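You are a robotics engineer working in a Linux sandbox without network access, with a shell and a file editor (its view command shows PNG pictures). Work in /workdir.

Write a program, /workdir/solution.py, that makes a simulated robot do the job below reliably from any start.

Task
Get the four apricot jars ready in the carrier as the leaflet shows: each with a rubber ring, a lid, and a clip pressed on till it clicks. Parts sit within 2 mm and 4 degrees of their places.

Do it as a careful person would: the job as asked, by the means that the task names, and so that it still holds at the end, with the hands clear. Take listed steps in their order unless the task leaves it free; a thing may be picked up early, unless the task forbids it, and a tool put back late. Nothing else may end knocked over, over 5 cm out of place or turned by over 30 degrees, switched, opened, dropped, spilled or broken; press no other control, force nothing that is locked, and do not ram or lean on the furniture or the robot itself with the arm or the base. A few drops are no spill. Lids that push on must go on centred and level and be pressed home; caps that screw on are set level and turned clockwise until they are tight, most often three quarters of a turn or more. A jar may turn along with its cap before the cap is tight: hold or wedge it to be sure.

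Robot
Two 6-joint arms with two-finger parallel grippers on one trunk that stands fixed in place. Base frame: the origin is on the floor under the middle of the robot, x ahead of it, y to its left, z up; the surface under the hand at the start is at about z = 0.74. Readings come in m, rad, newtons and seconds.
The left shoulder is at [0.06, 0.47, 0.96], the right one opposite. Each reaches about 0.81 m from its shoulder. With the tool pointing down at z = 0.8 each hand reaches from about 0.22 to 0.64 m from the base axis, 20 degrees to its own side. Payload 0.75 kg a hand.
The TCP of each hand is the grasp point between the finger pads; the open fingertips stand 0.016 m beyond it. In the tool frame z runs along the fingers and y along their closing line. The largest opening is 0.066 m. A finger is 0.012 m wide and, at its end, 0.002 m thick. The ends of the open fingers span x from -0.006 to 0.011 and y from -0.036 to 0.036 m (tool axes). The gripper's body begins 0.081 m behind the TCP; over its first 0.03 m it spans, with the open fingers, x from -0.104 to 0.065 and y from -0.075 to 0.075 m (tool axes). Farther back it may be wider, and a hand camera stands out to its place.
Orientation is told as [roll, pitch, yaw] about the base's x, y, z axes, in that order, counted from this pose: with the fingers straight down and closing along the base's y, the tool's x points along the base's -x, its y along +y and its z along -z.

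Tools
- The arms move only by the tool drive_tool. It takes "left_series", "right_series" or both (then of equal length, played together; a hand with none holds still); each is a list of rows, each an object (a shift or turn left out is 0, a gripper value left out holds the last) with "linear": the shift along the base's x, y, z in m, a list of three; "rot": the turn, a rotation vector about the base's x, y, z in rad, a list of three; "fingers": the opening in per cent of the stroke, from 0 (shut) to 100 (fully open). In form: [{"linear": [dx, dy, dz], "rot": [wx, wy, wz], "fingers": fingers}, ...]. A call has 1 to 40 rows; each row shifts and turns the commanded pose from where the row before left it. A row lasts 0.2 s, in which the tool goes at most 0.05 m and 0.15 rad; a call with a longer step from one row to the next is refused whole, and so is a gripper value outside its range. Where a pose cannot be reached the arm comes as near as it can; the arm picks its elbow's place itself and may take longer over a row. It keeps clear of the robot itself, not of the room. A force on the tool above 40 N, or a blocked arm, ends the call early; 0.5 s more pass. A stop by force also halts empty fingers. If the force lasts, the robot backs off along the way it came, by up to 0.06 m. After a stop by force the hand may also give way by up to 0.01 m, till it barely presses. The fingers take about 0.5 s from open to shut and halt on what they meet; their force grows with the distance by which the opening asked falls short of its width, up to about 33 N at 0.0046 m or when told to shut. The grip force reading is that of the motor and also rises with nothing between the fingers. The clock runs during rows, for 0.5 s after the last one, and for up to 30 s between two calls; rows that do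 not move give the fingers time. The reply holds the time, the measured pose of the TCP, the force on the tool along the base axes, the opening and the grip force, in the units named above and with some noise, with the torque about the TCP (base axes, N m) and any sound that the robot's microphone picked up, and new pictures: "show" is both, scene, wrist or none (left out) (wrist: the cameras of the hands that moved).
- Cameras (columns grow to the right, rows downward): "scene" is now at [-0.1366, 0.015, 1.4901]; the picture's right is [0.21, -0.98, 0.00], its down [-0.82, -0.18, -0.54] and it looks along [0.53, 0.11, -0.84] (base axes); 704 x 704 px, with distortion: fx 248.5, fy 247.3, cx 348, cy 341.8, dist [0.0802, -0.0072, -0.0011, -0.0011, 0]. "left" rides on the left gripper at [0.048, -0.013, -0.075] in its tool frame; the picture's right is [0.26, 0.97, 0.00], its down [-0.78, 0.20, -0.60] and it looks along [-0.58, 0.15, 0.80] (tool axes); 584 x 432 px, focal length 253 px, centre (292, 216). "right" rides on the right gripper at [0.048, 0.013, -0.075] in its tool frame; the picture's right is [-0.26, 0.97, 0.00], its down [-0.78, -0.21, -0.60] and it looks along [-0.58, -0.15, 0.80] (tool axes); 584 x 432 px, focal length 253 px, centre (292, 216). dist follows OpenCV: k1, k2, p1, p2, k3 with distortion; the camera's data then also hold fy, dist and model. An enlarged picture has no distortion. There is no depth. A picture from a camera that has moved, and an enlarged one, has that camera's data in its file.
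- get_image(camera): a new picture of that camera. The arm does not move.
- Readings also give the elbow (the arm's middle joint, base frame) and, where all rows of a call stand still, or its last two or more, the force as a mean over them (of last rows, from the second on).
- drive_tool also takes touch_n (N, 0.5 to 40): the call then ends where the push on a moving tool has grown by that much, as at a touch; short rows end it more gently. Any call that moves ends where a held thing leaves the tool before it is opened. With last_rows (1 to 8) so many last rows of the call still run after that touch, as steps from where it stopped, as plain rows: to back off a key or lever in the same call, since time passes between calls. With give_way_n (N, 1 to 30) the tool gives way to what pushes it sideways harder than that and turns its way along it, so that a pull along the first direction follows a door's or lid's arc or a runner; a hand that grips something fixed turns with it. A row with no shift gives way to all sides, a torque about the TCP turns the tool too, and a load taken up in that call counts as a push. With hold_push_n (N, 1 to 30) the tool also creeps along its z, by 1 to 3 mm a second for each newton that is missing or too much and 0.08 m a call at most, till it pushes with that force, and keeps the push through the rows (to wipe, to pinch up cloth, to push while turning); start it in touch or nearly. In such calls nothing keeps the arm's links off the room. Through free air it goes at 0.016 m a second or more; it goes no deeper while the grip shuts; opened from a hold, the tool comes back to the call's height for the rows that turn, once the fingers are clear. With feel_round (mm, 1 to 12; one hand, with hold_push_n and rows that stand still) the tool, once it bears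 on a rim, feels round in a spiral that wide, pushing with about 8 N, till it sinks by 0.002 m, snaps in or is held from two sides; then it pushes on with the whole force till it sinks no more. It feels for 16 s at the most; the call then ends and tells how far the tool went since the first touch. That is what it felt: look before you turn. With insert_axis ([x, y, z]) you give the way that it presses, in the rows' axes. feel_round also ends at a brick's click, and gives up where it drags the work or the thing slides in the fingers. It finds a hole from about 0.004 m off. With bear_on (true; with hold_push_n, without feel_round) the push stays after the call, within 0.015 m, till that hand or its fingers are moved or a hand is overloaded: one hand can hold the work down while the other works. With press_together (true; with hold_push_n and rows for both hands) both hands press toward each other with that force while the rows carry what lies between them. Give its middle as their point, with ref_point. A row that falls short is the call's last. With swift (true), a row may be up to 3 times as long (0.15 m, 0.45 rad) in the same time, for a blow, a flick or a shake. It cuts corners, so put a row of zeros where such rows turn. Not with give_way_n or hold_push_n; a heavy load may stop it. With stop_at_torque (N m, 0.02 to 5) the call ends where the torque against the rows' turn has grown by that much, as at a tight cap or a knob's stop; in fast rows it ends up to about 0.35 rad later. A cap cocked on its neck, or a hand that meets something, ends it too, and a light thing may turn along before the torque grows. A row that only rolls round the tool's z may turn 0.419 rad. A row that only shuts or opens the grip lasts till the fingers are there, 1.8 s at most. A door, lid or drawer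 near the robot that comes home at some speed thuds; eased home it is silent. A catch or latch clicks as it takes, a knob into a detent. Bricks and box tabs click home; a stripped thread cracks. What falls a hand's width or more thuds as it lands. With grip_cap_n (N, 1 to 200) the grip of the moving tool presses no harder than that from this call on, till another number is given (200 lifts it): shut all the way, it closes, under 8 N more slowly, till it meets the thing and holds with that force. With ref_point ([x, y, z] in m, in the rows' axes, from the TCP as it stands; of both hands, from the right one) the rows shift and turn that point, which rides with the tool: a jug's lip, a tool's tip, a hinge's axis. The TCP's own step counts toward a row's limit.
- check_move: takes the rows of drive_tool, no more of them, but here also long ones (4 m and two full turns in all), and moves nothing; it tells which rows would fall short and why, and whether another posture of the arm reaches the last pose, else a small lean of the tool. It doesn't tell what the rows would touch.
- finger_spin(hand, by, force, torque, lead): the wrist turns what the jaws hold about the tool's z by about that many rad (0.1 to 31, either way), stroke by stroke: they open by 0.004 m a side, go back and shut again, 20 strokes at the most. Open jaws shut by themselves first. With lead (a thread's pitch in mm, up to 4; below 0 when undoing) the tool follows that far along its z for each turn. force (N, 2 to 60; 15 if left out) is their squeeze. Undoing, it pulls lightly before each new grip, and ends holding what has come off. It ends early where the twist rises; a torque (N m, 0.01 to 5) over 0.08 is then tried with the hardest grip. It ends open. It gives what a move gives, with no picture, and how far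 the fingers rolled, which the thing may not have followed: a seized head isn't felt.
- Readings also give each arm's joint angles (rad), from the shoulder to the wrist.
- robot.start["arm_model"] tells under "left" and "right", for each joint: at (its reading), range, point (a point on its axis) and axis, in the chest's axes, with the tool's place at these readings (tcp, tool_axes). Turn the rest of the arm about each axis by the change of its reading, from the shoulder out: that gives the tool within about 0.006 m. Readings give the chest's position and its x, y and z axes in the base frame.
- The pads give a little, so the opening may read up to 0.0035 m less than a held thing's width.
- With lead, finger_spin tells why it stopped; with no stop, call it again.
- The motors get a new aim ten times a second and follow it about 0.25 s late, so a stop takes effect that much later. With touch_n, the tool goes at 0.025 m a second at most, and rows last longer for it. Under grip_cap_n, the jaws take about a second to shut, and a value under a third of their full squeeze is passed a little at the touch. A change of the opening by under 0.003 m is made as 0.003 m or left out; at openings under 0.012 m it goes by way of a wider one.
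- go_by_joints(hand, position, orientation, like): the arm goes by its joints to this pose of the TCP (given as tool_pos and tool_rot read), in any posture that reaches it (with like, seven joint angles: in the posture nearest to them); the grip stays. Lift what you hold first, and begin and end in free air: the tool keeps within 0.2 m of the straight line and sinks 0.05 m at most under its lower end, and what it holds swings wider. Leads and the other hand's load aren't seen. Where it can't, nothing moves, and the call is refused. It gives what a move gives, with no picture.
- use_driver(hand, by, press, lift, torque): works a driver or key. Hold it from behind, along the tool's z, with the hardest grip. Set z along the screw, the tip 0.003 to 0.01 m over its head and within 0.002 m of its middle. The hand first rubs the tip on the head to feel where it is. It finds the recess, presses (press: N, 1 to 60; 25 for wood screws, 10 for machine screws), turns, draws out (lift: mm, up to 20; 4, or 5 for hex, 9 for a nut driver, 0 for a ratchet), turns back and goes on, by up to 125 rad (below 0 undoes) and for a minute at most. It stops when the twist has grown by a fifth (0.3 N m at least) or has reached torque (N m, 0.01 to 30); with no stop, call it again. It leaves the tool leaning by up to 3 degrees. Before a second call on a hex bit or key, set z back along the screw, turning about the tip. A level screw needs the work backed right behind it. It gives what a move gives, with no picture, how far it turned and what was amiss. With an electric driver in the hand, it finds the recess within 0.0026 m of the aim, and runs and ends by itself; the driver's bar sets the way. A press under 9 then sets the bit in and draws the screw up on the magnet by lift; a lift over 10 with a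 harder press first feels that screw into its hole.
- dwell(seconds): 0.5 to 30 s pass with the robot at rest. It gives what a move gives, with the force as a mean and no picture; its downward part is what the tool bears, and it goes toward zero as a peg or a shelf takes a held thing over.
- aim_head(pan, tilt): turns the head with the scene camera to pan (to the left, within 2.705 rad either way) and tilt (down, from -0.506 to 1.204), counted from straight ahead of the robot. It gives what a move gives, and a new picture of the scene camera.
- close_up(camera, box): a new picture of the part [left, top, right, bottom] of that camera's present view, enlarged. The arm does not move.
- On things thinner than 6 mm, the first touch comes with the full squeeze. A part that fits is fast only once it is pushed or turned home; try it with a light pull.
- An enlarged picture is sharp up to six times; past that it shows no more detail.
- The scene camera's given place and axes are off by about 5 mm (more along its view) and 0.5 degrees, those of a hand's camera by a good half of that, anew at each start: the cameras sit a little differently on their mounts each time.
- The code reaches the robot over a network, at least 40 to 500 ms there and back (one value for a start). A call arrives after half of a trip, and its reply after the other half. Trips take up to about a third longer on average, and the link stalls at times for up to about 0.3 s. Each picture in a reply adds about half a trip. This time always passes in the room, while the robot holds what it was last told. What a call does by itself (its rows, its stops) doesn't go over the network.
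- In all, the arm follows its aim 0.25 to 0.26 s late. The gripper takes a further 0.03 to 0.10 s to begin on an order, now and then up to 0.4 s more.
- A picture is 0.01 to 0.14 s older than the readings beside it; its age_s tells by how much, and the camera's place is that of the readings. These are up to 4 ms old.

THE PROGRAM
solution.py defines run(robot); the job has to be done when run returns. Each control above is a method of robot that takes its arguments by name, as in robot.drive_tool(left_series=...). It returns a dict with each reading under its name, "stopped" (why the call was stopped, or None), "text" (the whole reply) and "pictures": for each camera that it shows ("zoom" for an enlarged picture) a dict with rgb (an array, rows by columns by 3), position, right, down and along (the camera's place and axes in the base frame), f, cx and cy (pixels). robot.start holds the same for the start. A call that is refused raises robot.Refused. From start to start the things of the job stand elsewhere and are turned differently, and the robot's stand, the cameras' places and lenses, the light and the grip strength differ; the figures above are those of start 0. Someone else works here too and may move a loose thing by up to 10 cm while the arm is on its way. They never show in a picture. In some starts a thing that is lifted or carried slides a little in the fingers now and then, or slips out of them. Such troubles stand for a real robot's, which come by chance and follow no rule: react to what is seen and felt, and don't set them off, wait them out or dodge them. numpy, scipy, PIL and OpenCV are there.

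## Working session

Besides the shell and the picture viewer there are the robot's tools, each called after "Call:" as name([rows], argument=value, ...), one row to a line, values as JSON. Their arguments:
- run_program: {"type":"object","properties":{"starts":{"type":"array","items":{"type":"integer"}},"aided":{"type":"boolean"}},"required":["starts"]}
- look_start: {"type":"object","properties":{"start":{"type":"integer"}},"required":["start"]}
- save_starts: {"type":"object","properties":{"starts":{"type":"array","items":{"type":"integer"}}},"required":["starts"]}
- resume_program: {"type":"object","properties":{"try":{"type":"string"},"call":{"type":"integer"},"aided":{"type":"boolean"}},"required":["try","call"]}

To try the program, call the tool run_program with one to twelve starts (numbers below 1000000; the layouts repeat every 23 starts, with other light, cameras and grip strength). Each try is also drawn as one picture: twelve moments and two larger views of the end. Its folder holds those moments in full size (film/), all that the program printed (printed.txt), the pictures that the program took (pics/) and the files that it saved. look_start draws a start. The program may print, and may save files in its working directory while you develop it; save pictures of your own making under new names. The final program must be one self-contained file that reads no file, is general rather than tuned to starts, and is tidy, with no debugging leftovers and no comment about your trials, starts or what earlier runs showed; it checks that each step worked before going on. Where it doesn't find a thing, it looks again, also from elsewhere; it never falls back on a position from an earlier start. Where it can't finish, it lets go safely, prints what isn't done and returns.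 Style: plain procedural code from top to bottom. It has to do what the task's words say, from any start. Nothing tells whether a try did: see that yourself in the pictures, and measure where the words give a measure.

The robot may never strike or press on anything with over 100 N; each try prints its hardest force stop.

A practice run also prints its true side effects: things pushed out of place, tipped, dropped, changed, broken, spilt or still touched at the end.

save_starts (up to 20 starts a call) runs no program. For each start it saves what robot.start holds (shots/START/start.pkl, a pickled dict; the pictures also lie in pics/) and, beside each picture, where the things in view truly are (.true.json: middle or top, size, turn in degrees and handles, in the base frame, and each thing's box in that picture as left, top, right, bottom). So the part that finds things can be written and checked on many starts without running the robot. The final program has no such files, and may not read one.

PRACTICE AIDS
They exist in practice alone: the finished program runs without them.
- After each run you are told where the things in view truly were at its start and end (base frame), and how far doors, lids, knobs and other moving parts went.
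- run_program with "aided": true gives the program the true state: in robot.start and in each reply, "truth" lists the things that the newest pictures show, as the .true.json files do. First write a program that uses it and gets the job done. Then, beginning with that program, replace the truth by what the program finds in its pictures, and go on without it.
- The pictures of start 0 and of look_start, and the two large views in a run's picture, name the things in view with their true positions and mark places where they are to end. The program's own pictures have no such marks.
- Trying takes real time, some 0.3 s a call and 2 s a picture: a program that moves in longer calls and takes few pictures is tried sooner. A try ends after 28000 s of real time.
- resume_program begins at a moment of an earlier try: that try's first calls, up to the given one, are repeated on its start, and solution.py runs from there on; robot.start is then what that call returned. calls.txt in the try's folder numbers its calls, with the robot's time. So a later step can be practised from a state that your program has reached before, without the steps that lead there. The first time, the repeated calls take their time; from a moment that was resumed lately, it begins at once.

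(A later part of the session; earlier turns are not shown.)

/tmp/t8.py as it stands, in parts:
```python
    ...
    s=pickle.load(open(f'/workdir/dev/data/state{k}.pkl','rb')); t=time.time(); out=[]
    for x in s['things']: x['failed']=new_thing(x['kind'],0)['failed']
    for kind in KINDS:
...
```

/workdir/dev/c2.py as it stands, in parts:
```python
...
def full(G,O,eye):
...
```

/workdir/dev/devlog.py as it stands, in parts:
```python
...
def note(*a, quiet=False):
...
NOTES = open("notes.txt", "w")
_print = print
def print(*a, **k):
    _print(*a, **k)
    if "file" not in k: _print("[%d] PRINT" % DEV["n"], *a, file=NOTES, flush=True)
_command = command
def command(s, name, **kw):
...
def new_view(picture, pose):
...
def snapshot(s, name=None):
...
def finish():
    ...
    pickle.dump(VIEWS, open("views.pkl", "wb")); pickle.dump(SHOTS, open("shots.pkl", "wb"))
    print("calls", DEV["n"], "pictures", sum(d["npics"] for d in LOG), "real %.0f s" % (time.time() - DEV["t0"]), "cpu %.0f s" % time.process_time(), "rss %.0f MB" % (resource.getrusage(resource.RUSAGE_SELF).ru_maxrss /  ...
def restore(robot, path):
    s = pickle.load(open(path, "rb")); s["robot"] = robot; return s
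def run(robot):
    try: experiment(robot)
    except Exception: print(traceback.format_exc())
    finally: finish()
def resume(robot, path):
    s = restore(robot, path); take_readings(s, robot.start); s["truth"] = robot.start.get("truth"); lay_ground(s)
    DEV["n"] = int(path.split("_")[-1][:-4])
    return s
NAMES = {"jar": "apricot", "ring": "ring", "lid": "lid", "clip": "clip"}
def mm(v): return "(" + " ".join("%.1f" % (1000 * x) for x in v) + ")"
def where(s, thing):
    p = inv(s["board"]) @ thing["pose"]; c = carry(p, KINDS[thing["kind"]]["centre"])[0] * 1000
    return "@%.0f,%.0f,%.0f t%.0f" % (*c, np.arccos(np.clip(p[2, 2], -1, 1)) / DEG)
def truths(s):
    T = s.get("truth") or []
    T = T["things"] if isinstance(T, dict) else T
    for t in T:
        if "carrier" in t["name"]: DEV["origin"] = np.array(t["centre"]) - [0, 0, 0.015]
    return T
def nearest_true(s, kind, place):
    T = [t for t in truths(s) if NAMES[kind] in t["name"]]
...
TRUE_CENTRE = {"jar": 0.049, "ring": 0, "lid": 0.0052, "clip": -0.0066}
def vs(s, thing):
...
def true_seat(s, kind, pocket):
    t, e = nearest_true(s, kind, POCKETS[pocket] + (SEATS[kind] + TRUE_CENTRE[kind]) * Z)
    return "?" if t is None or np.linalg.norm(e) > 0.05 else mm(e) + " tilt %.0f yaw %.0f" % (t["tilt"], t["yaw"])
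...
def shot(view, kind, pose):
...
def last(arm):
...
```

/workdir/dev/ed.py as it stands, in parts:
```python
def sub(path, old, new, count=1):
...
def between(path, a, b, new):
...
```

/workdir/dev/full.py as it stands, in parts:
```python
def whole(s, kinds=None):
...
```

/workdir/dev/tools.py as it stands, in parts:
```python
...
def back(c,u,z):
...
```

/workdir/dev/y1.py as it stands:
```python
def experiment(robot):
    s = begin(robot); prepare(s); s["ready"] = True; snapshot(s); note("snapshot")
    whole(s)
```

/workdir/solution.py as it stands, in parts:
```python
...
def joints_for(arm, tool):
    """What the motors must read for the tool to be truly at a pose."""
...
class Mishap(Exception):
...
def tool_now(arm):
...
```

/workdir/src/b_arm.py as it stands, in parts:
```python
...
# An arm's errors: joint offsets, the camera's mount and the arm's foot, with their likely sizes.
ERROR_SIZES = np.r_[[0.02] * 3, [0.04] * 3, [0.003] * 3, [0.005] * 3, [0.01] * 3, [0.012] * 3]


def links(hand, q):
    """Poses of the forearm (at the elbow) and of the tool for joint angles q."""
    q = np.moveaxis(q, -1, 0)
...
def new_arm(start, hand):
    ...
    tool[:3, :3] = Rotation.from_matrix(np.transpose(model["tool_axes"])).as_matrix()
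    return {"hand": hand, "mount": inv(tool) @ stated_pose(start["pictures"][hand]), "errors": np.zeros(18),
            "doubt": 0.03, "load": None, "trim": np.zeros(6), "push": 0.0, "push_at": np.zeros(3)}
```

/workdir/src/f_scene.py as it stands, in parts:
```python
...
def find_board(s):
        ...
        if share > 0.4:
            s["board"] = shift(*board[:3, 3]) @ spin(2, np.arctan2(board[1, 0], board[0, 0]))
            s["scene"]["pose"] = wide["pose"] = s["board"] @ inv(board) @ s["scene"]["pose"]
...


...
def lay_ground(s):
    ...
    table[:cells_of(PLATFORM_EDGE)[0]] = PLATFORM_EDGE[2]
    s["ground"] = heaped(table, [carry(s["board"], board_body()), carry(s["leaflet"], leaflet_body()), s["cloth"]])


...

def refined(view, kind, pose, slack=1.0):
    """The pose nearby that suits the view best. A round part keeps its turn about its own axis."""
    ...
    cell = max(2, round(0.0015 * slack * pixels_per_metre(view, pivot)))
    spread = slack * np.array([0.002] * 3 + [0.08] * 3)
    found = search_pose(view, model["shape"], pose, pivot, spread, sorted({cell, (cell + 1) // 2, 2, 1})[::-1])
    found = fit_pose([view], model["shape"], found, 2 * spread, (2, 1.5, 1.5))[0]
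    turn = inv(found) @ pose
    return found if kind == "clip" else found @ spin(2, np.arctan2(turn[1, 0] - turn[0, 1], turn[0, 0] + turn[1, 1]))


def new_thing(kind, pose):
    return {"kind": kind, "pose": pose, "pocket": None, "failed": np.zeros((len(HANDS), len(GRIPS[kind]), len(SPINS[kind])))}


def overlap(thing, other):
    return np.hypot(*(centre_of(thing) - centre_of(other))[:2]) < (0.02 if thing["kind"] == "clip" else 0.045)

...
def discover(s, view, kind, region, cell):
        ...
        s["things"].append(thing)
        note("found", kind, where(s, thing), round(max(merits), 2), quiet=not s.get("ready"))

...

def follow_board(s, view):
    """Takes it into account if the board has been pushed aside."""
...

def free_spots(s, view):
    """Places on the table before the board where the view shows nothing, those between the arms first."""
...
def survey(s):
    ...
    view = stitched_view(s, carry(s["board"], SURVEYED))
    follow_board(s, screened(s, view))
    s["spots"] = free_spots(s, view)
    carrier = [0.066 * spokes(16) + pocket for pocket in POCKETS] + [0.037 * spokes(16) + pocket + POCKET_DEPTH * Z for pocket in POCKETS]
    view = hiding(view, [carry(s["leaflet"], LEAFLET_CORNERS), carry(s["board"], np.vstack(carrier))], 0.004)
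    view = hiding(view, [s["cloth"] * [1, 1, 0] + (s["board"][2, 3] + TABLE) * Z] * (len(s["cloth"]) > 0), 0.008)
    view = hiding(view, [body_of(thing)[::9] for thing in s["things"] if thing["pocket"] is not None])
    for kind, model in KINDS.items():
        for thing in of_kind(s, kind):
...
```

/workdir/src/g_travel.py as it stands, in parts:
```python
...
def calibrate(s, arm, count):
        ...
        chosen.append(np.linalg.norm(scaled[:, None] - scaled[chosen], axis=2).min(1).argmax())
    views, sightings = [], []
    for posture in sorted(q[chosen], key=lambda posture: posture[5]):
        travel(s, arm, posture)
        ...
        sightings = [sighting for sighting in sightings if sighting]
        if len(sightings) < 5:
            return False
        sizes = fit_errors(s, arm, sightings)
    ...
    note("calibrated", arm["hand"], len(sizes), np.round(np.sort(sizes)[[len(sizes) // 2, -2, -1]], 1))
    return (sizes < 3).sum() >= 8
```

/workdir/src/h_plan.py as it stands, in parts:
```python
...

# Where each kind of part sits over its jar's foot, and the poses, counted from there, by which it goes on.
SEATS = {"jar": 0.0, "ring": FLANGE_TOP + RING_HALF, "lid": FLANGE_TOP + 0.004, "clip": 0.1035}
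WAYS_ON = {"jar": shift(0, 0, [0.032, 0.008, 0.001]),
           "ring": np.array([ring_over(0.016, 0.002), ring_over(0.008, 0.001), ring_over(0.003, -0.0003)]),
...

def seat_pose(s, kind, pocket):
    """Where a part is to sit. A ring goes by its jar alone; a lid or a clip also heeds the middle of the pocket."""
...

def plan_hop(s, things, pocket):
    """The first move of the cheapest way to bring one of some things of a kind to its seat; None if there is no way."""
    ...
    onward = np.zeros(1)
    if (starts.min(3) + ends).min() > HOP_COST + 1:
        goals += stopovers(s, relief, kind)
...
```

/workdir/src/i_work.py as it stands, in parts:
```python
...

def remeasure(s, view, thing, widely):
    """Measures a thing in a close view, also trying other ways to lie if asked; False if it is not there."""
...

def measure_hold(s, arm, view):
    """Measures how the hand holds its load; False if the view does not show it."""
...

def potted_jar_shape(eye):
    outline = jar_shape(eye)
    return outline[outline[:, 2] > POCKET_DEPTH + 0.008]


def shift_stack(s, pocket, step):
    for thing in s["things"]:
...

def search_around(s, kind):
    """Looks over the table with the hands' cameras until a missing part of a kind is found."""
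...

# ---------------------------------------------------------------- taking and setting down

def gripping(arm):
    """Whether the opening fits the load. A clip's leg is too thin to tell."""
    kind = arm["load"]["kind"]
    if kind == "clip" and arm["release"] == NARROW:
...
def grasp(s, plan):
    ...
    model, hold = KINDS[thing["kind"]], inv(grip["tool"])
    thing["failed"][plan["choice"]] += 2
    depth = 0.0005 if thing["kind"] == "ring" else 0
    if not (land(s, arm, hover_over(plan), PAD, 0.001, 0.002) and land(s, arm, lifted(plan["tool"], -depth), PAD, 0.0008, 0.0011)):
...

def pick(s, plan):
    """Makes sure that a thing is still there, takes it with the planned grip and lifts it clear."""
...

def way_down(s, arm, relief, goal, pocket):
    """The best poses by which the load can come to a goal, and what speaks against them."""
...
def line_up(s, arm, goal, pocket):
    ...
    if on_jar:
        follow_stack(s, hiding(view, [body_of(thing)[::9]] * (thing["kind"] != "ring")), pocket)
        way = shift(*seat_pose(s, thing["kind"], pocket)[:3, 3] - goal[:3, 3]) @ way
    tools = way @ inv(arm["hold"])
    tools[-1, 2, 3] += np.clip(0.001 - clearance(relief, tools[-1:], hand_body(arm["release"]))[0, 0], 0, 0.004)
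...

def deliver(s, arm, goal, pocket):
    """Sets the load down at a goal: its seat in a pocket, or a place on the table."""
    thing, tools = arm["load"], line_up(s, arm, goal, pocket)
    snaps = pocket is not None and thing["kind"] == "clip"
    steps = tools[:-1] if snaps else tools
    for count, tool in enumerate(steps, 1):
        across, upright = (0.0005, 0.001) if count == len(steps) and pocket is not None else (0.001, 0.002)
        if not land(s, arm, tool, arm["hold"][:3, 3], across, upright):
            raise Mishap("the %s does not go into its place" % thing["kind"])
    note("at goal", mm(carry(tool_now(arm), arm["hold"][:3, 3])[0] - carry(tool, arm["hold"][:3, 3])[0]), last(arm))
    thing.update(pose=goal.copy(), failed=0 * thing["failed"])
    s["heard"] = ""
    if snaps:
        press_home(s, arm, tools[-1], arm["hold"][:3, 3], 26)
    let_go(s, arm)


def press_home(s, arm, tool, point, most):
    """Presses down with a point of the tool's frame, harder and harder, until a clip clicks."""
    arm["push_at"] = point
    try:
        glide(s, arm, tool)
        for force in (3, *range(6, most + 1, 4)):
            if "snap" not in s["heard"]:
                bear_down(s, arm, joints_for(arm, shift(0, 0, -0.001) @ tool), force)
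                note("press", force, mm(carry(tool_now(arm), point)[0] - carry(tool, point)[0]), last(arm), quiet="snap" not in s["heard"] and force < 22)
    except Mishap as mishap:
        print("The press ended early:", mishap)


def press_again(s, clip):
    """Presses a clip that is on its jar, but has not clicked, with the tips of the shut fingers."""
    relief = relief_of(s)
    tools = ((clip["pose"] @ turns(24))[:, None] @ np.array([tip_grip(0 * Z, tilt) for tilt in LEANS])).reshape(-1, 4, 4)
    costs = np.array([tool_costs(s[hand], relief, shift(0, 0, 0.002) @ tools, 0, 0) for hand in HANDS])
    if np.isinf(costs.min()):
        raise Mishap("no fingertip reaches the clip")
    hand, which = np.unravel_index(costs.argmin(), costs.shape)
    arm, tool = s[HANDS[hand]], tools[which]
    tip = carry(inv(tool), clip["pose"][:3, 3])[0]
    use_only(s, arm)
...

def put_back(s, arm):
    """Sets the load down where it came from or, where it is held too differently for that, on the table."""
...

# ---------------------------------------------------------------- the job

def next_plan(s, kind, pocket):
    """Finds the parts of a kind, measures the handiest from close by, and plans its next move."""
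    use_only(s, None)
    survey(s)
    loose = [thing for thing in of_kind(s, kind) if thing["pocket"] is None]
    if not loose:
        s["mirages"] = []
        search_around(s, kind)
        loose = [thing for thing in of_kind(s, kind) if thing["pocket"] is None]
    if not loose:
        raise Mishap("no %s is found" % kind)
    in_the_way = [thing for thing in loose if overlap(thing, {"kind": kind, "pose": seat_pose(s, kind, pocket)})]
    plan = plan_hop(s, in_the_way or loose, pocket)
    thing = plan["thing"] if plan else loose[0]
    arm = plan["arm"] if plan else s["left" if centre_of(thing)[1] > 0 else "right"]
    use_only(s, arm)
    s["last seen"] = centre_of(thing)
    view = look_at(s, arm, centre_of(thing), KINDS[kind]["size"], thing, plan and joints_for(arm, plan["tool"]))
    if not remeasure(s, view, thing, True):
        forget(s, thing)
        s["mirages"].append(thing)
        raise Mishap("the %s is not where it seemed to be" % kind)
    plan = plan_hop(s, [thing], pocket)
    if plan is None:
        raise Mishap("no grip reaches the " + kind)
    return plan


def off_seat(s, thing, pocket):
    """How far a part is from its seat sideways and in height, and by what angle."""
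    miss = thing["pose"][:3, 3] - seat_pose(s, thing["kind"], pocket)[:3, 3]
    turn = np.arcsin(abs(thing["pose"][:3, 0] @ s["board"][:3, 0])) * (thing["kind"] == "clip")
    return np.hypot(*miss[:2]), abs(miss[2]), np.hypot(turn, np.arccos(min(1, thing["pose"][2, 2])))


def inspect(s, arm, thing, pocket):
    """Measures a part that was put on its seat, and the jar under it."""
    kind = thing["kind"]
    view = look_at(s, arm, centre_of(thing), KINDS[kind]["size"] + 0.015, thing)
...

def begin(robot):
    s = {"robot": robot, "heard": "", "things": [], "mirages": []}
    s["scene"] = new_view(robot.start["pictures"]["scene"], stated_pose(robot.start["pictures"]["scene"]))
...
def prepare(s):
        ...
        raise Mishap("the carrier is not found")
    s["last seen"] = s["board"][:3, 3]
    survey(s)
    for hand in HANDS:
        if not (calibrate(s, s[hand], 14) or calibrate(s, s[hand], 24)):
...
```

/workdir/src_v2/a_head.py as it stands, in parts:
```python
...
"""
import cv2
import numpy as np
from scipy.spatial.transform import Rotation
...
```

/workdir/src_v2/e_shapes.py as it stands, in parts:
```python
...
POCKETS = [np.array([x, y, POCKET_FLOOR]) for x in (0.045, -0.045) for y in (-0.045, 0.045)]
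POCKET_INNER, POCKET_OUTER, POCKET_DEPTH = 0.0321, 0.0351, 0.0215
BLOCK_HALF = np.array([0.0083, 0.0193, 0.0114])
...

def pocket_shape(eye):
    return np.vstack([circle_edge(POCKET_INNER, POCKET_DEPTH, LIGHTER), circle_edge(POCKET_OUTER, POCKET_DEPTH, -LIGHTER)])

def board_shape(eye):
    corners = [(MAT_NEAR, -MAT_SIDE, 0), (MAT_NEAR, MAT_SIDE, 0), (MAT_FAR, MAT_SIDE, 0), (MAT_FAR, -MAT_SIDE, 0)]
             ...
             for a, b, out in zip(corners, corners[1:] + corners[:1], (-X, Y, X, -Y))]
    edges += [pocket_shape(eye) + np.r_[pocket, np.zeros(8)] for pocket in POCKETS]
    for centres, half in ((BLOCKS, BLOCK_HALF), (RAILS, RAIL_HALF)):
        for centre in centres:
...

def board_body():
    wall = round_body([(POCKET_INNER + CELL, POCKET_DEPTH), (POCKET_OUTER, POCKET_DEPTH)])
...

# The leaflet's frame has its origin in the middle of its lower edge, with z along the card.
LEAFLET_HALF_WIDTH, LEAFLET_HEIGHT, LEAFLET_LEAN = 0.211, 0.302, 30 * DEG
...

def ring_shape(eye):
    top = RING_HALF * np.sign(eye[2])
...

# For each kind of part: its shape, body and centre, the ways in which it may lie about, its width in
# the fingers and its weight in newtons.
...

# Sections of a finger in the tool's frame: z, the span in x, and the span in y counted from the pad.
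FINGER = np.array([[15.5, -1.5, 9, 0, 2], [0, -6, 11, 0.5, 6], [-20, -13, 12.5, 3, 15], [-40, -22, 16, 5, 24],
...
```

```bash
cd /workdir && cat > /tmp/e2.py <<'EOF'
exec(open('/workdir/dev/ed.py').read())
# ---- shapes
between('e_shapes.py','def pocket_shape','def board_shape','''def carrier_shape(eye):
    rim = np.vstack([circle_edge(POCKET_INNER, POCKET_DEPTH, LIGHTER), circle_edge(POCKET_OUTER, POCKET_DEPTH, -LIGHTER)])
    return np.vstack([rim + np.r_[pocket, np.zeros(8)] for pocket in POCKETS])


''')
sub('e_shapes.py','''    edges += [pocket_shape(eye) + np.r_[pocket, np.zeros(8)] for pocket in POCKETS]
''','''    edges.append(carrier_shape(eye))
''')
between('e_shapes.py','def board_body','# The leaflet','''def carrier_body():
    wall = round_body([(POCKET_INNER + CELL, POCKET_DEPTH), (POCKET_OUTER, POCKET_DEPTH)])
    return np.vstack([box_body(0, [CARRIER_HALF, CARRIER_HALF, POCKET_FLOOR]), *[wall + pocket for pocket in POCKETS]])


def board_body():
    mat_half = [(MAT_FAR - MAT_NEAR) / 2 + MAT_BORDER, MAT_SIDE + MAT_BORDER, 0]
    return np.vstack([box_body((MAT_NEAR + MAT_FAR) / 2 * X, mat_half),
                      *[box_body(block, BLOCK_HALF) for block in BLOCKS], *[box_body(rail, RAIL_HALF) for rail in RAILS]])


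''')
sub('e_shapes.py','''POCKET_INNER, POCKET_OUTER, POCKET_DEPTH =''','''POCKET_NAMES = ("far right", "far left", "near right", "near left")
POCKET_INNER, POCKET_OUTER, POCKET_DEPTH =''')
sub('e_shapes.py','''def ring_shape(eye):''','''def potted_jar_shape(eye):
    outline = jar_shape(eye)
    return outline[outline[:, 2] > POCKET_DEPTH + 0.008]


def ring_shape(eye):''')
# ---- scene
sub('f_scene.py','''            s["board"] = shift(*board[:3, 3]) @''','''            s["board"] = s["carrier"] = shift(*board[:3, 3]) @''')
sub('f_scene.py','''[carry(s["board"], board_body()), carry(s["leaflet"], leaflet_body()), s["cloth"]])''','''[carry(s["board"], board_body()), carry(s["carrier"], carrier_body()),
                                 carry(s["leaflet"], leaflet_body()), s["cloth"]])''')
sub('f_scene.py','def refined(view, kind, pose, slack=1.0):','def refined(view, kind, pose, slack=1.0, turn=0.08):')
sub('f_scene.py','[0.002] * 3 + [0.08] * 3)\n    found = search_pose','[0.002] * 3 + [turn] * 3)\n    found = search_pose')
sub('f_scene.py','''    turn = inv(found) @ pose
    return found if kind == "clip" else found @ spin(2, np.arctan2(turn[1, 0] - turn[0, 1], turn[0, 0] + turn[1, 1]))''','''    back = inv(found) @ pose
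    return found if kind == "clip" else found @ spin(2, np.arctan2(back[1, 0] - back[0, 1], back[0, 0] + back[1, 1]))''')
between('f_scene.py','def new_thing','def overlap','''def new_thing(kind, pose):
    return {"kind": kind, "pose": pose, "pocket": None, "clicked": False,
            "failed": np.zeros((len(HANDS), len(GRIPS[kind]), len(SPINS[kind])))}


''')
between('f_scene.py','def follow_board','def free_spots','''def followed(view, shape, pose, turn):
    """The pose of a flat thing that may have been pushed aside; the old one if the view does not show it."""
    found, _, share, _ = fit_pose([view], shape, pose, [0.01, 0.01, 1e-5, 1e-5, 1e-5, turn], (3, 2, 1.5))
    if share > 0.42:
        return found
    found = search_level(view, shape, pose, [(0.004, 27), (0.004, 27), (2 * DEG, 6)], 4)
    found, _, share, hits = fit_pose([view], shape, found, [0.01, 0.01, 1e-5, 1e-5, 1e-5, 0.03], (8, 6, 4, 3, 2, 1.5))
    note("SEARCHED", shape.__name__, share, hits, mm(gap(pose, found)))
    return found if share > 0.55 and hits > 30 else pose


def follow_board(s, view):
    """Takes it into account if the board, or the carrier on it, has been pushed aside."""
    board = followed(view, board_shape, s["board"], 0.03)
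    board = board if apart(s["board"], board, 0.1) > 0.0008 else s["board"]
    carrier = followed(view, carrier_shape, board @ inv(s["board"]) @ s["carrier"], 1e-5)
    note("board moved", mm(gap(s["board"], board)), "carrier", mm(gap(s["carrier"], carrier)), quiet=apart(s["carrier"], carrier) < 0.0005)
    for thing in s["things"]:
        step = board @ inv(s["board"]) if thing["pocket"] is None else carrier @ inv(s["carrier"])
        thing["pose"] = step @ thing["pose"]
    s["board"], s["carrier"] = board, carrier
    lay_ground(s)


def stack_on(s, pocket):
    """The parts that sit in a pocket, from the jar up."""
    return [thing for kind in KINDS for thing in of_kind(s, kind) if thing["pocket"] == pocket]


def seated(s, kind, pocket):
    return next((thing for thing in stack_on(s, pocket) if thing["kind"] == kind), None)


def seat_pose(s, kind, pocket):
    """Where a part is to sit: a jar in the middle of its pocket, any other part in the middle of what bears it."""
    pose = s["carrier"] @ shift(*POCKETS[pocket] + KINDS[kind]["seat"] * Z) @ spin(2, np.pi / 2)
    if kind != "jar":
        pose[:2, 3] = np.mean([seated(s, base, pocket)["pose"][:2, 3] for base in KINDS[kind]["bases"]], 0)
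    return pose


def shift_stack(s, pocket, step):
    for thing in stack_on(s, pocket):
        thing["pose"] = shift(*step[:2]) @ thing["pose"]


def fit_seated(view, kind, pose):
    """Fits a part that sits level at a known height; gives what fit_pose gives."""
    shape = potted_jar_shape if kind == "jar" else KINDS[kind]["shape"]
    spread = np.array([0.0015, 0.0015, 5e-5, 1e-4, 1e-4, 0.04 if kind == "clip" else 1e-4])
    cell = max(2, round(0.001 * pixels_per_metre(view, pose[:3, 3])))
    found = search_pose(view, shape, pose, pose[:3, 3], spread, (cell, (cell + 1) // 2, 1))
    return fit_pose([view], shape, found, 2 * spread, (2, 1.5, 1.5), pose)


def review_stack(s, view, pocket):
    """Measures the top part in a pocket. The jar shows under a ring, and a clip that has clicked is centred on it."""
    jar, top = stack_on(s, pocket)[0], stack_on(s, pocket)[-1]
    view = cropped(screened(s, view, jar), centre_of(jar), 0.08)
    pose = fit_seated(view, top["kind"], seat_pose(s, top["kind"], pocket))[0]
    top["merit"], before = merit(view, top["kind"], pose), top["pose"]
    if top["merit"] > top["least merit"]:
        if top["kind"] == "ring":
            jar["pose"] = fit_seated(view, "jar", seat_pose(s, "jar", pocket))[0]
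        if top["clicked"]:
            shift_stack(s, pocket, pose[:3, 3] - jar["pose"][:3, 3])
        top["pose"] = pose
    note("SEAT", top["kind"], pocket, "%.2f" % top["merit"], seat_note(s, top, pocket), quiet=top["merit"] > top["least merit"] and not fresh(top, before))


''')
sub('f_scene.py','''    follow_board(s, screened(s, view))
    s["spots"]''','''    stacks = [body_of(thing)[::9] for thing in s["things"] if thing["pocket"] is not None]
    follow_board(s, hiding(screened(s, view), stacks))
    for pocket in {thing["pocket"] for thing in s["things"]} - {None}:
        review_stack(s, view, pocket)
    s["spots"]''')
sub('f_scene.py','carry(s["board"], np.vstack(carrier))], 0.004)','carry(s["carrier"], np.vstack(carrier))], 0.004)')
sub('f_scene.py','''    view = hiding(view, [body_of(thing)[::9] for thing in s["things"] if thing["pocket"] is not None])
''','''    view = hiding(view, stacks)
''')
between('e_shapes.py','# For each kind of part','# Sections of a finger','''# For each kind of part: its shape, body and centre, the ways in which it may lie about, its width in the
# fingers, its weight in newtons, the height of its seat over the pocket's floor and the parts that centre it.
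KINDS = {
    "jar": {"shape": jar_shape, "least merit": 0.53, "centre": 0.049 * Z, "size": 0.06,
            "body": round_body([(0, 0), (JAR_RADIUS, 0), (JAR_RADIUS, 0.074), (FLANGE_RADIUS, FLANGE_TOP),
                                (LIP_RADIUS, FLANGE_TOP), (LIP_RADIUS, JAR_HEIGHT), (0, JAR_HEIGHT)]),
            "lies": [turns(1), turns(40) @ ON_SIDE],
            "width": 0.058, "weight": 2.8, "seat": 0.0, "bases": []},
    "ring": {"shape": ring_shape, "least merit": 0.58, "centre": 0 * Z, "size": 0.033,
             "body": round_body([(RING_INNER, RING_HALF), (RING_OUTER, RING_HALF), (RING_OUTER, -RING_HALF),
                                 (RING_INNER, -RING_HALF)]),
             "lies": [turns(1), turns(8) @ spin(0, 12 * DEG), turns(12) @ spin(0, 25 * DEG)],
             "width": 0.005, "weight": 0.0, "seat": FLANGE_TOP + RING_HALF, "bases": ["jar"]},
    "lid": {"shape": lid_shape, "least merit": 0.66, "centre": 0.005 * Z, "size": 0.033,
            "body": round_body([(0, 0), (LID_BRIM, 0), (LID_RADIUS, LID_HEIGHT), (0, LID_HEIGHT)]),
            "lies": [turns(1), turns(8) @ spin(0, 11 * DEG), turns(12) @ spin(0, 20 * DEG), turns(1) @ UPSIDE_DOWN],
            "width": 0.053, "weight": 0.0, "seat": FLANGE_TOP + 0.004, "bases": ["jar"]},
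    "clip": {"shape": clip_shape, "least merit": 0.55, "centre": -0.007 * Z, "size": 0.037, "body": clip_body(),
             "lies": [*[turns(36) @ spin(0, lean * DEG) for lean in (90, 72, 112)],
                      turns(18, np.pi), turns(18, np.pi) @ UPSIDE_DOWN],
             "width": 0.061, "weight": 0.0, "seat": 0.1035, "bases": ["jar", "lid"]},
}

''')
# ---- plan
between('h_plan.py','def seat_pose','def plan_hop','')
sub('h_plan.py','''# Where each kind of part sits over its jar's foot, and the poses, counted from there, by which it goes on.
SEATS = {"jar": 0.0, "ring": FLANGE_TOP + RING_HALF, "lid": FLANGE_TOP + 0.004, "clip": 0.1035}
''','''# The poses, counted from its seat, by which each kind of part goes on.
''')
# ---- work
between('i_work.py','def remeasure','def measure_hold','''def close_look(s, arm, thing, then=None):
    """Measures a thing from close by, trying other ways for it to lie as well; False if it is not there."""
    kind = thing["kind"]
    view = screened(s, look_at(s, arm, centre_of(thing), KINDS[kind]["size"] + 0.004, thing, then), thing)
    pose, quality = measured(view, kind, [thing["pose"]], 1)
    if thing["pocket"] is None or quality < 0.5:
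        cell = max(2, round(0.0013 * pixels_per_metre(view, centre_of(thing))))
        others = sweep(view, kind, body_of(thing)[:, 2].min(), around(centre_of(thing), 0.014), cell)
        others = [other for other in others if overlap(thing, {"kind": kind, "pose": other})]
        pose, quality = measured(view, kind, [pose, thing["pose"]] + others[:6], 1.5)
    note("see", kind, "%.2f" % quality, "moved", mm(centre_of(dict(thing, pose=pose)) - centre_of(thing)), vs(s, dict(thing, pose=pose)), shot(view, kind, pose))
    if quality > 0.42:
        thing["pose"] = pose
    return quality > 0.42


def still_there(s, arm, thing):
    """Measures a thing once more from the hand over it. It is taken to lie as before, unless the view says otherwise."""
    kind = thing["kind"]
    view = screened(s, hand_view(s, arm, around(centre_of(thing), KINDS[kind]["size"] + 0.004)), thing)
    kept, (turned, quality) = refined(view, kind, thing["pose"], 0.8, 0.01), measured(view, kind, [thing["pose"]], 1)
    pose = turned if quality > max(0.55, merit(view, kind, kept) + 0.07) else kept
    note("hover", kind, "%.2f/%.2f" % (merit(view, kind, kept), quality), "moved", mm(centre_of(dict(thing, pose=pose)) - centre_of(thing)), vs(s, dict(thing, pose=pose)), shot(view, kind, pose))
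    if merit(view, kind, pose) < 0.34:
        return False
    thing["pose"] = pose
    return True


''')
between('i_work.py','def potted_jar_shape','def search_around','''def seat_offset(s, view, kind, pocket):
    """How far a close view shows the part that is to bear a new one from where it is known to be."""
    base = seated(s, KINDS[kind]["bases"][-1], pocket)
    pose, _, share, hits = fit_seated(screened(s, view, base), base["kind"], base["pose"])
    note("base", base["kind"], "%.2f" % share, hits, mm(pose[:3, 3] - base["pose"][:3, 3]), vs(s, dict(base, pose=pose)), shot(view, "base " + base["kind"], pose))
    if hits >= 20 and share < (0.55 if kind == "clip" else 0.3):
        base["least merit"] = 1.0
        raise Mishap("the %s under it is not seen" % base["kind"])
    return (pose - base["pose"])[:3, 3] * (hits >= 30 and share > 0.45)


''')
sub('i_work.py','''    thing["failed"][plan["choice"]] += 2
    depth''','''    depth''')
between('i_work.py','def pick(','def way_down','''def reach_for(s, plan):
    """Brings the open hand over a thing. Should the plan fail, the next one is to take a different grip."""
    hand, grip, version = plan["choice"]
    plan["thing"]["failed"][hand, grip] += 1
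    plan["thing"]["failed"][hand, :, version] += 1
    use_only(s, plan["arm"])
    approach(s, plan["arm"], hover_over(plan), plan["grip"]["opening"])


def pick(s, plan):
    """Makes sure that a thing is still there, takes it with the planned grip and lifts it clear."""
    arm, thing = plan["arm"], plan["thing"]
    relative = inv(thing["pose"]) @ plan["tool"]
    reach_for(s, plan)
    if not still_there(s, arm, thing):
        raise Mishap("the %s is no longer there" % thing["kind"])
    if apart(plan["tool"], thing["pose"] @ relative) > 0.006:
        raise Mishap("the %s has moved" % thing["kind"])
    grasp(s, dict(plan, tool=thing["pose"] @ relative))
    haul(s, arm)
    withdraw(s, arm)


''')
sub('i_work.py','''        follow_stack(s, hiding(view, [body_of(thing)[::9]] * (thing["kind"] != "ring")), pocket)
        way = shift(*seat_pose(s, thing["kind"], pocket)[:3, 3] - goal[:3, 3]) @ way
''','''        view = hiding(view, [body_of(thing)[::9]] * (thing["kind"] != "ring"))
        way = shift(*seat_offset(s, view, thing["kind"], pocket)) @ way
''')
between('i_work.py','def deliver(','def put_back','''def deliver(s, arm, goal, pocket):
    """Sets the load down at a goal: its seat in a pocket, or a place on the table."""
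    thing, tools = arm["load"], line_up(s, arm, goal, pocket)
    snaps = pocket is not None and thing["kind"] == "clip"
    steps = tools[:-1] if snaps else tools
    for count, tool in enumerate(steps, 1):
        across, upright = (0.0005, 0.001) if count == len(steps) and pocket is not None else (0.001, 0.002)
        if not land(s, arm, tool, arm["hold"][:3, 3], across, upright):
            raise Mishap("the %s does not go into its place" % thing["kind"])
    note("at goal", mm(carry(tool_now(arm), arm["hold"][:3, 3])[0] - carry(tool, arm["hold"][:3, 3])[0]), last(arm))
    if snaps:
        thing["clicked"] = snap_on(s, arm, *tools[-2:])
    thing.update({"pose": goal.copy(), "pocket": pocket, "least merit": KINDS[thing["kind"]]["least merit"]})
    let_go(s, arm)


def press_home(s, arm, tool, point, most):
    """Presses down with a point of the tool's frame, harder and harder, until a clip clicks.

    Gives how far over its place the point has stayed; the press is given up at once if that is far.
    """
    arm["push_at"], s["heard"] = point, ""
    glide(s, arm, tool)
    for force in range(2, most + 1, 3):
        arm["push"] = force
        try:
            drive(s, arm, aims_for(arm, [joints_for(arm, shift(0, 0, -0.003) @ tool)]), 0.2)
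        except Mishap:
            break
        note("press", force, mm(carry(tool_now(arm), point)[0] - carry(tool, point)[0]), last(arm), quiet="snap" not in s["heard"] and 2 < force < most - 2)
        if "snap" in s["heard"] or (carry(tool_now(arm), point) - carry(tool, point))[0, 2] > CAUGHT:
            break
    height = (carry(tool_now(arm), point) - carry(tool, point))[0, 2]
    relax(s, arm)
    return height


def snap_on(s, arm, over, down):
    """Presses the held clip onto its jar; True if it clicks. Where a hook catches on the lid, it goes a little aside."""
    point, along = arm["hold"][:3, 3], (down @ arm["hold"])[:3, 0]
    for aside in (0, 0.0009, -0.0009, 0.0018, -0.0018):
        if aside and not land(s, arm, shift(*aside * along) @ over, point, 0.0005, 0.0015):
            break
        if press_home(s, arm, shift(*aside * along) @ down, point, 23) < CAUGHT or "snap" in s["heard"]:
            return "snap" in s["heard"]
    raise Mishap("the clip does not pass over the lid")


def press_again(s, clip):
    """Presses a clip that is on its jar, but has not clicked, with the tips of the shut fingers in its valley."""
    relief = relief_of(s)
    versions = clip["pose"] @ spin(2, np.array([70, 80, 90, 100, 110, 250, 260, 270, 280, 290]) * DEG)
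    tools = (versions[:, None] @ np.array([tip_grip(0 * Z, tilt) for tilt in LEANS])).reshape(-1, 4, 4)
    costs = np.array([tool_costs(s[hand], relief, shift(0, 0, 0.002) @ tools, 0, 0) for hand in HANDS])
    if np.isinf(costs.min()):
        raise Mishap("no fingertip reaches the clip")
    hand, which = np.unravel_index(costs.argmin(), costs.shape)
    arm, tool = s[HANDS[hand]], tools[which]
    tip = carry(inv(tool), clip["pose"][:3, 3])[0]
    approach(s, arm, lifted(tool, 0.016), 0)
    if land(s, arm, lifted(tool, 0.007), tip, 0.0007, 0.0015):
        press_home(s, arm, shift(0, 0, 0.002) @ tool, tip, 44)
        clip["clicked"] = "snap" in s["heard"]
    withdraw(s, arm)


def recentre(s, pocket, twist):
    """Shifts a jar, with all that is on it, to the middle of its pocket, and turns it back by an angle."""
    jar = seated(s, "jar", pocket)
    plan = plan_hop(s, [jar], pocket)
    if plan is None or plan["pocket"] is None:
        raise Mishap("no grip reaches the jar in its pocket")
    arm, middle = plan["arm"], seat_pose(s, "jar", pocket)[:3, 3]
    reach_for(s, plan)
    grasp(s, plan)
    tool = tool_now(arm)
    base = jar["pose"][:3, 3] - tool[:3, 1] * carry(inv(tool), centre_of(jar))[0, 1]
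    goal = shift(*middle + 0.001 * Z) @ spin(2, -twist) @ shift(*-base) @ tool
    note("recentre", pocket, mm(middle - base), "twist %.1f" % (twist / DEG))
    try:
        land(s, arm, goal, carry(inv(tool), base)[0], 0.0004, 0.0012)
        shift_stack(s, pocket, middle - jar["pose"][:3, 3])
    finally:
        let_go(s, arm)
    jar["failed"] *= 0.3


''')
sub('i_work.py','''# ---------------------------------------------------------------- taking and setting down
''','''# ---------------------------------------------------------------- taking and setting down

CAUGHT = 0.0035

''')
between('i_work.py','# ---------------------------------------------------------------- the job','def begin','''# ---------------------------------------------------------------- the job

MOST_TRIES = 16


def nearer_arm(s, thing):
    return s["left" if centre_of(thing)[1] > 0 else "right"]


def loose_parts(s, kind):
    return [thing for thing in of_kind(s, kind) if thing["pocket"] is None]


def next_plan(s, kind, pocket):
    """Measures the handiest part of a kind from close by, and plans its next move."""
    if not loose_parts(s, kind):
        s["mirages"] = []
        s["tries"][kind, pocket] += MOST_TRIES // 4
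        search_around(s, kind)
    loose = loose_parts(s, kind)
    if not loose:
        raise Mishap("no %s is found" % kind)
    in_the_way = [thing for thing in loose if overlap(thing, {"kind": kind, "pose": seat_pose(s, kind, pocket)})]
    plan = plan_hop(s, in_the_way or loose, pocket)
    thing = plan["thing"] if plan else loose[0]
    arm = plan["arm"] if plan else nearer_arm(s, thing)
    use_only(s, arm)
    s["last seen"] = centre_of(thing)
    if not close_look(s, arm, thing, plan and joints_for(arm, plan["tool"])):
        forget(s, thing)
        s["mirages"].append(thing)
        raise Mishap("the %s is not where it seemed to be" % kind)
    plan = plan_hop(s, [thing], pocket)
    if plan is None:
        raise Mishap("no grip reaches the " + kind)
    return plan


def off_seat(s, thing):
    """How far a seated part is from its place sideways and in height, how much it tilts, and how much a clip is turned."""
    miss = inv(seat_pose(s, thing["kind"], thing["pocket"])) @ thing["pose"]
    twist = np.arctan(miss[1, 0] / miss[0, 0]) if thing["kind"] == "clip" else 0.0
    return np.hypot(*miss[:2, 3]), abs(miss[2, 3]), np.arccos(min(1, miss[2, 2])), twist


def inspect(s, arm, thing):
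    """Makes sure from close by that a part sits on its seat."""
    kind = thing["kind"]
    if not close_look(s, arm, thing):
        forget(s, thing)
        raise Mishap("the %s is not where it was put" % kind)
    across, upright, tilt, _ = off_seat(s, thing)
    note("inspect", kind, mm([across, upright]), "%.1f" % (tilt / DEG), "TRUE", true_seat(s, kind, thing["pocket"]))
    if not thing["clicked"] and (across > 0.005 or upright > 0.003 or tilt > 4.5 * DEG):
        thing["pocket"] = None
        raise Mishap("the %s does not sit right" % kind)


def bring(s, kind, pocket):
    """Brings a part of a kind to its seat in a pocket, or to a place on the table on the way there."""
    plan = next_plan(s, kind, pocket)
    thing, arm = plan["thing"], plan["arm"]
    note("PLAN", kind, pocket, where(s, thing), arm["hand"], *plan["choice"][1:], "tilt %.0f cost %.1f" % (np.arccos(-plan["tool"][2, 2]) / DEG, plan["cost"]), "seat" if plan["pocket"] is not None else where(s, dict(thing, pose=plan["goal"])))
    pick(s, plan)
    deliver(s, arm, plan["goal"], plan["pocket"])
    thing["failed"] *= 0
    if thing["pocket"] is not None and not thing["clicked"]:
        inspect(s, arm, thing)


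def mend(s, pocket):
    """Sets right what the last survey showed to be amiss in a pocket; False if there is nothing.

    The limits are tight at first, and widen with each try, so that a part is not moved to and fro for ever.
    """
    jar, top = stack_on(s, pocket)[0], stack_on(s, pocket)[-1]
    kind, (across, _, _, twist) = top["kind"], off_seat(s, top)
    mends = s["mends"][kind, pocket]
    allowed = 0.0013 + 0.0001 * mends + (0.0004 if kind in ("jar", "ring") else 0)
    if mends >= MOST_TRIES:
        return False
    s["mends"][kind, pocket] += 1
    if top["merit"] <= top["least merit"]:
        inspect(s, nearer_arm(s, top), top)
        top["least merit"] = min(KINDS[kind]["least merit"], 0.85 * top["merit"])
    elif kind == "clip" and not top["clicked"] and across < 0.0018 and mends % 3 < 2:
        press_again(s, top)
    elif kind == "clip" and not top["clicked"] or kind == "lid" and across > allowed:
        top["pocket"] = None
        bring(s, kind, pocket)
    elif kind != "lid" and (off_seat(s, jar)[0] > allowed or abs(twist) > (2.2 + 0.2 * mends) * DEG):
        recentre(s, pocket, twist)
    else:
        s["mends"][kind, pocket] = mends
        return False
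    return True


def take_step(s):
    """Looks at how things stand and does what comes next: jars, rings, lids, clips. False if nothing is left to do."""
    use_only(s, None)
    survey(s)
    if any(stack_on(s, pocket) and mend(s, pocket) for pocket in range(len(POCKETS))):
        return True
    for layer, kind in enumerate(KINDS):
        for pocket in range(len(POCKETS)):
            if len(stack_on(s, pocket)) == layer and s["tries"][kind, pocket] < MOST_TRIES:
                s["tries"][kind, pocket] += 1
                bring(s, kind, pocket)
                return True
    return False


def work(s):
    """Takes step after step. After a mishap the hands are emptied first; if even that fails time after time, it ends."""
    setbacks = 0
    while setbacks < 8:
        try:
            if setbacks:
                recover(s)
                setbacks = 0
            snapshot(s)
            if not take_step(s):
                return
        except Mishap as mishap:
            print("Trying again:", mishap)
            setbacks += 1


def shortcomings(s):
    found = []
    for pocket, name in enumerate(POCKET_NAMES):
        for kind in KINDS:
            part = seated(s, kind, pocket)
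            if part is None:
                found.append("the %s pocket has no %s" % (name, kind))
            elif kind == "clip" and not part["clicked"]:
                found.append("the %s clip has not clicked" % name)
            elif off_seat(s, part)[0] > 0.002 or abs(off_seat(s, part)[3]) > 4 * DEG:
                found.append("the %s %s is off its place" % (name, kind))
    return found


''')
sub('i_work.py','''s = {"robot": robot, "heard": "", "things": [], "mirages": []}''','''s = {"robot": robot, "heard": "", "things": [], "mirages": [], "tries": Counter(), "mends": Counter()}''')
sub('a_head.py','import cv2\n','from collections import Counter\n\nimport cv2\n')
# dev
sub('/workdir/dev/devlog.py','POCKETS[pocket] + (SEATS[kind] + TRUE_CENTRE[kind]) * Z)','POCKETS[pocket] + (KINDS[kind]["seat"] + TRUE_CENTRE[kind]) * Z)')
sub('/workdir/dev/devlog.py','''    _print(*a, **k)
    if "file" not in k: _print("[%d] PRINT" % DEV["n"], *a, file=NOTES, flush=True)''','''    if "file" in k: _print(*a, **k)
    else: _print("[%d] PRINT" % DEV["n"], *a, file=NOTES, flush=True)''')
sub('/workdir/dev/devlog.py','    print("calls"','    _print("calls"')
sub('/workdir/dev/devlog.py','print(traceback.format_exc())','_print(traceback.format_exc()[-900:])')
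open('/workdir/dev/devlog.py','a').write('''def fresh(top, before):
    new = DEV.get(("seen", id(top))) != top["pocket"] or apart(before, top["pose"]) > 0.0006
    DEV["seen", id(top)] = top["pocket"]; return new
def seat_note(s, top, pocket):
    jar = seated(s, "jar", pocket)
    return "%s tw %.1f jar %s TRUE %s jar %s" % (mm((top["pose"] - seat_pose(s, top["kind"], pocket))[:2, 3]), off_seat(s, top)[3] / DEG, mm((jar["pose"] - seat_pose(s, "jar", pocket))[:2, 3]), true_seat(s, top["kind"], pocket), true_seat(s, "jar", pocket).split(" tilt")[0])
''')
open('/workdir/dev/full.py','w').write('''def whole(s):
    work(s)
    _print("LEFT:", shortcomings(s), "mends", sum(s["mends"].values()), "tries", sum(s["tries"].values()))
''')
open('/workdir/dev/y1.py','w').write('''def experiment(robot):
    s = begin(robot); prepare(s); s["ready"] = True
    whole(s)
''')
EOF
python3 /tmp/e2.py && bash dev/mk.sh full.py y1.py && python3 -m pyflakes solution.py 2>&1 | head; grep -n "remeasure\|follow_stack\|SEATS\|bear_down\|pocket_shape" solution.py
```

```text
python3.13: No module named pyflakes
```

```bash
cd /workdir && cat > /tmp/e3.py <<'EOF'
exec(open('/workdir/dev/ed.py').read())
sub('h_plan.py','if (starts.min(3) + ends).min() > HOP_COST + 1:','if things[0]["pocket"] is None and (starts.min(3) + ends).min() > HOP_COST + 1:')
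sub('i_work.py','''    if hits >= 20 and share < (0.55 if kind == "clip" else 0.3):
        base["least merit"] = 1.0
        raise Mishap("the %s under it is not seen" % base["kind"])''','''    if kind == "clip" and hits >= 20 and share < 0.6:
        raise Mishap("the lid is not seen under the clip")''')
sub('i_work.py','''    if not close_look(s, arm, thing):
        forget(s, thing)
        raise Mishap("the %s is not where it was put" % kind)''','''    if not (close_look(s, arm, thing) or thing["clicked"]):
        forget(s, thing)
        raise Mishap("the %s is not where it was put" % kind)''')
between('i_work.py','def take_step','def shortcomings','''def take_step(s):
    """Looks at how things stand and does what comes next: jars, rings, lids, clips. False if nothing is left to do."""
    use_only(s, None)
    survey(s)
    for hand in HANDS:
        if s[hand]["doubt"] > CALIBRATED:
            s["tries"][hand] += 1
            calibrate(s, s[hand], 10 + 4 * s["tries"][hand])
            return s[hand]["doubt"] == CALIBRATED or s["tries"][hand] < 5
    if any(stack_on(s, pocket) and mend(s, pocket) for pocket in range(len(POCKETS))):
        return True
    for layer, kind in enumerate(KINDS):
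        for pocket in range(len(POCKETS)):
            if len(stack_on(s, pocket)) == layer and s["tries"][kind, pocket] < MOST_TRIES:
                s["tries"][kind, pocket] += 1
                bring(s, kind, pocket)
                return True
    return False


def work(s):
    """Takes step after step. After a mishap the hands are emptied first; if even that fails time after time, it ends."""
    setbacks = 0
    for _ in range(MOST_STEPS):
        try:
            if setbacks:
                recover(s)
                setbacks = 0
            note(snapshot(s), quiet=True)
            if not take_step(s):
                return
        except Mishap as mishap:
            print("Setback:", mishap)
            setbacks += 1
            if setbacks > 6:
                return


def abandon(s, arm):
    """Lowers the load until it touches something, lets it go there and lifts the hand."""
    series = arm["hand"] + "_series"
    command(s, "drive_tool", touch_n=8, **{series: [{"linear": [0, 0, -0.01]}] * 30})
    set_fingers(s, arm, arm["release"])
    command(s, "drive_tool", **{series: [{"linear": [0, 0, 0.02]}] * 6})


''')
between('i_work.py','def begin(',None,'''def run(robot):
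    start = robot.start
    s = {"robot": robot, "heard": "", "things": [], "mirages": [], "tries": Counter(), "mends": Counter(),
         "scene": new_view(start["pictures"]["scene"], stated_pose(start["pictures"]["scene"]))}
    s.update({hand: new_arm(start, hand) for hand in HANDS})
    take_readings(s, start)
    try:
        for hand in HANDS:
            regain_aim(s, s[hand])
            move(s, s[hand], [park_joints(hand)])
        find_board(s)
        work(s)
        for hand in HANDS:
            if s[hand]["load"] is not None:
                abandon(s, s[hand])
    except Mishap as mishap:
        print("Stopped:", mishap)
    left = shortcomings(s)
    print("Not done: " + "; ".join(left) if left else "All four jars are ready in the carrier.")
''')
sub('i_work.py','MOST_TRIES = 16','MOST_STEPS, MOST_TRIES = 160, 16')
sub('b_arm.py','''"errors": np.zeros(18),
            "doubt": 0.03,''','''"errors": np.zeros(18),
            "lens": new_view(start["pictures"][hand], np.eye(4)), "doubt": UNCALIBRATED,
           ''')
sub('b_arm.py','''[0.01] * 3, [0.012] * 3]
''','''[0.01] * 3, [0.012] * 3]

# How far the hand may be from where it is thought to be.
UNCALIBRATED, CALIBRATED = 0.03, 0.005
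''')
sub('f_scene.py','''            lay_ground(s)
            return True
    return False''','''            s["last seen"] = s["board"][:3, 3]
            return lay_ground(s)
    raise Mishap("the carrier is not found")''')
sub('g_travel.py','''    views, sightings = [], []
''','''    views, sightings, arm["errors"] = [], [], np.zeros(len(ERROR_SIZES))
''')
sub('g_travel.py','''        if len(sightings) < 5:
            return False''','''        if len(sightings) < 5:
            return''')
sub('g_travel.py','''    return (sizes < 3).sum() >= 8''','''    if (sizes < 3).sum() >= 8:
        arm["doubt"] = CALIBRATED''')
sub('/workdir/dev/devlog.py','''def run(robot):
    try: experiment''','''real_run = run
def run(robot):
    try: experiment''')
sub('f_scene.py','quiet=not s.get("ready"))','quiet=not s["tries"])')
open('/workdir/dev/y1.py','w').write('''def experiment(robot):
    try: real_run(robot)
    finally: s = DEV["s"]; _print("LEFT:", shortcomings(s), "mends", sum(s["mends"].values()), "tries", sum(s["tries"].values()))
''')
sub('/workdir/dev/t8.py',"    for x in s['things']: x['failed']","    s['carrier']=s['board']\n    for x in s['things']: x['failed']")
EOF
python3 /tmp/e3.py && bash dev/mk.sh full.py y1.py && cp dev/t8.py /tmp/ && cat > dev/names.py <<'EOF'
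import ast,sys,builtins
src=open(sys.argv[1]).read(); t=ast.parse(src)
top=set(dir(builtins))
for n in ast.walk(t):
    if isinstance(n,(ast.Import,ast.ImportFrom)): top|={(a.asname or a.name).split('.')[0] for a in n.names}
defs=set()
for n in t.body:
    if isinstance(n,(ast.FunctionDef,ast.ClassDef)): defs.add(n.name)
    else: defs|={x.id for x in ast.walk(n) if isinstance(x,ast.Name) and isinstance(x.ctx,ast.Store)}
used=set()
for n in t.body:
    local={x.id for x in ast.walk(n) if isinstance(x,ast.Name) and isinstance(x.ctx,ast.Store)}|{x.arg for x in ast.walk(n) if isinstance(x,ast.arg)}|{x.name for x in ast.walk(n) if isinstance(x,(ast.FunctionDef,ast.ExceptHandler))}
    loads={x.id for x in ast.walk(n) if isinstance(x,ast.Name) and isinstance(x.ctx,ast.Load)}; used|=loads
    for x in loads-local-top-defs: print('undefined',x,'in',getattr(n,'name',n.lineno))
    if isinstance(n,ast.FunctionDef) and len(sys.argv)>2:
        for x in local-loads-{n.name,'_'}: print('unused local',x,'in',n.name)
        for x in (local-{n.name})&defs: print('shadows',x,'in',n.name)
if len(sys.argv)>2: print('unused',sorted(defs-used))
EOF
python3 dev/names.py solution.py; (python3 /tmp/t8.py 0 1 2 3 4 5 6 7 8 9 10 11 > /tmp/p1.txt 2>&1 &  python3 /tmp/t8.py 12 13 14 15 16 17 18 19 20 21 22 > /tmp/p2.txt 2>&1; wait); cat /tmp/p1.txt /tmp/p2.txt
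```

```text
0 l0:4.0>r51:1.0 l29:0.1 l29:0.1 l47:1.8 | r42:0.6 r52:3.5 r21:0.2 r42:0.6 | r28:0.9 r52:3.3 r21:0.6 r42:1.0 | r29:1.5 l38:1.7 l11:2.5 l49:6.3 7s
1 l0:3.1>r30:0.1 l44:0.7 l45:0.8 l51:14.8>r38:1.3 | r29:0.3 r47:0.9 r11:0.2 r29:0.3 | r29:0.7 r47:1.4 r27:0.1 r29:0.7 | l13:6.7>r45:3.6 l51:4.3 l38:4.9>r45:1.1 r14:5.5 11s
2 l44:1.0 l30:0.1 l30:1.7 l46:15.7>l45:1.2 | r47:1.0 r11:3.2>l27:0.2 r29:0.3 r52:1.4 | r47:1.4 r0:3.1>l30:0.1 r29:0.7 r47:1.8 | l40:1.8 l30:0.7 l12:4.1>l45:1.1 r45:5.1>l38:1.5 8s
3 l0:3.6>r44:0.6 l29:0.1 l29:0.1 l45:1.2 | r36:0.4 r52:2.1 r21:0.2 r37:0.5 | r32:0.4 r38:2.3 r21:0.6 r36:0.9 | r51:1.7 l37:1.3 l39:1.4 l14:1.2 6s
4 l0:3.3>r37:0.3 l60:1.6 l51:1.0 l51:13.6>l45:1.2 | r36:0.4 r47:1.1 r14:0.2 r29:0.3 | r27:0.8 r47:1.5 r14:0.6 r29:0.8 | r37:1.1 l28:1.5 l0:4.1>r45:1.1 l29:0.7 8s
5 l0:3.6>r44:0.6 l29:0.1 l30:0.1 l41:1.8 | r36:0.4 r52:2.1 r21:0.2 r36:0.5 | r22:0.8 r52:2.5 r21:0.6 r36:0.9 | r51:4.3 l43:4.2 l14:2.5 l15:2.9 8s
6 l14:3.8>r44:0.8 l37:0.3 l29:0.1 l15:0.0 | r36:0.5 r52:2.3 r22:0.2 r36:0.5 | r36:0.9 r35:2.4 r21:0.6 r36:0.9 | l15:4.3>r38:1.3 l36:1.6 l45:2.1 l15:0.6 7s
7 l0:3.6>r44:0.6 l29:0.1 l29:0.1 l45:1.2 | r36:0.4 r52:2.0 r21:0.2 r37:0.4 | r24:0.8 r52:2.4 r21:0.6 r37:0.4 | r38:1.2 l38:1.0 l45:1.2 l47:3.7 6s
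8 l0:4.6>r59:1.6 l37:0.3 l29:0.1 l34:2.9 | r42:0.6 r52:3.7 r21:0.2 r42:0.6 | r42:1.0 r0:3.7>l30:0.7 r21:0.6 r42:1.0 | r14:4.5>r30:1.5 l29:0.9 l14:5.1>r45:1.1 l0:8.2>l45:4.6>l45:1.1 10s
9 l29:0.1 l14:0.0 l14:0.0 l30:0.1 | r21:3.3>l29:0.3 r30:3.4>l14:0.2 r42:0.6 r52:5.2>l0:0.2 | l44:1.7 r0:3.6>l14:0.6 r42:1.1 r11:3.1>l27:0.1 | l45:1.1 l48:1.3 l43:2.0 l0:4.1>l45:1.1 6s
10 l0:3.3>r37:0.3 l29:0.1 l29:0.1 l44:9.9>l38:1.2 | r36:0.4 r52:1.5 r21:0.2 r36:0.4 | r24:0.8 r33:1.6 r21:0.6 r37:0.8 | l0:4.2>r38:1.2 l37:0.9 l38:2.7 r18:3.9 9s
11 l0:3.6>r44:0.6 l38:0.3 l45:1.2 l59:14.3>l45:1.2 | r36:0.4 r52:2.1 r21:0.2 r37:0.5 | r34:0.5 r52:2.6 r21:0.6 r36:0.9 | r34:1.8 l38:0.9 l11:2.4 l22:3.0 7s
Traceback (most recent call last):
  File "/tmp/t8.py", line 13, in <module>
    p=plan_hop(s,free,pocket)
  File "<string>", line 1474, in plan_hop
  File "<string>", line 1096, in seat_pose
TypeError: 'NoneType' object is not subscriptable
```

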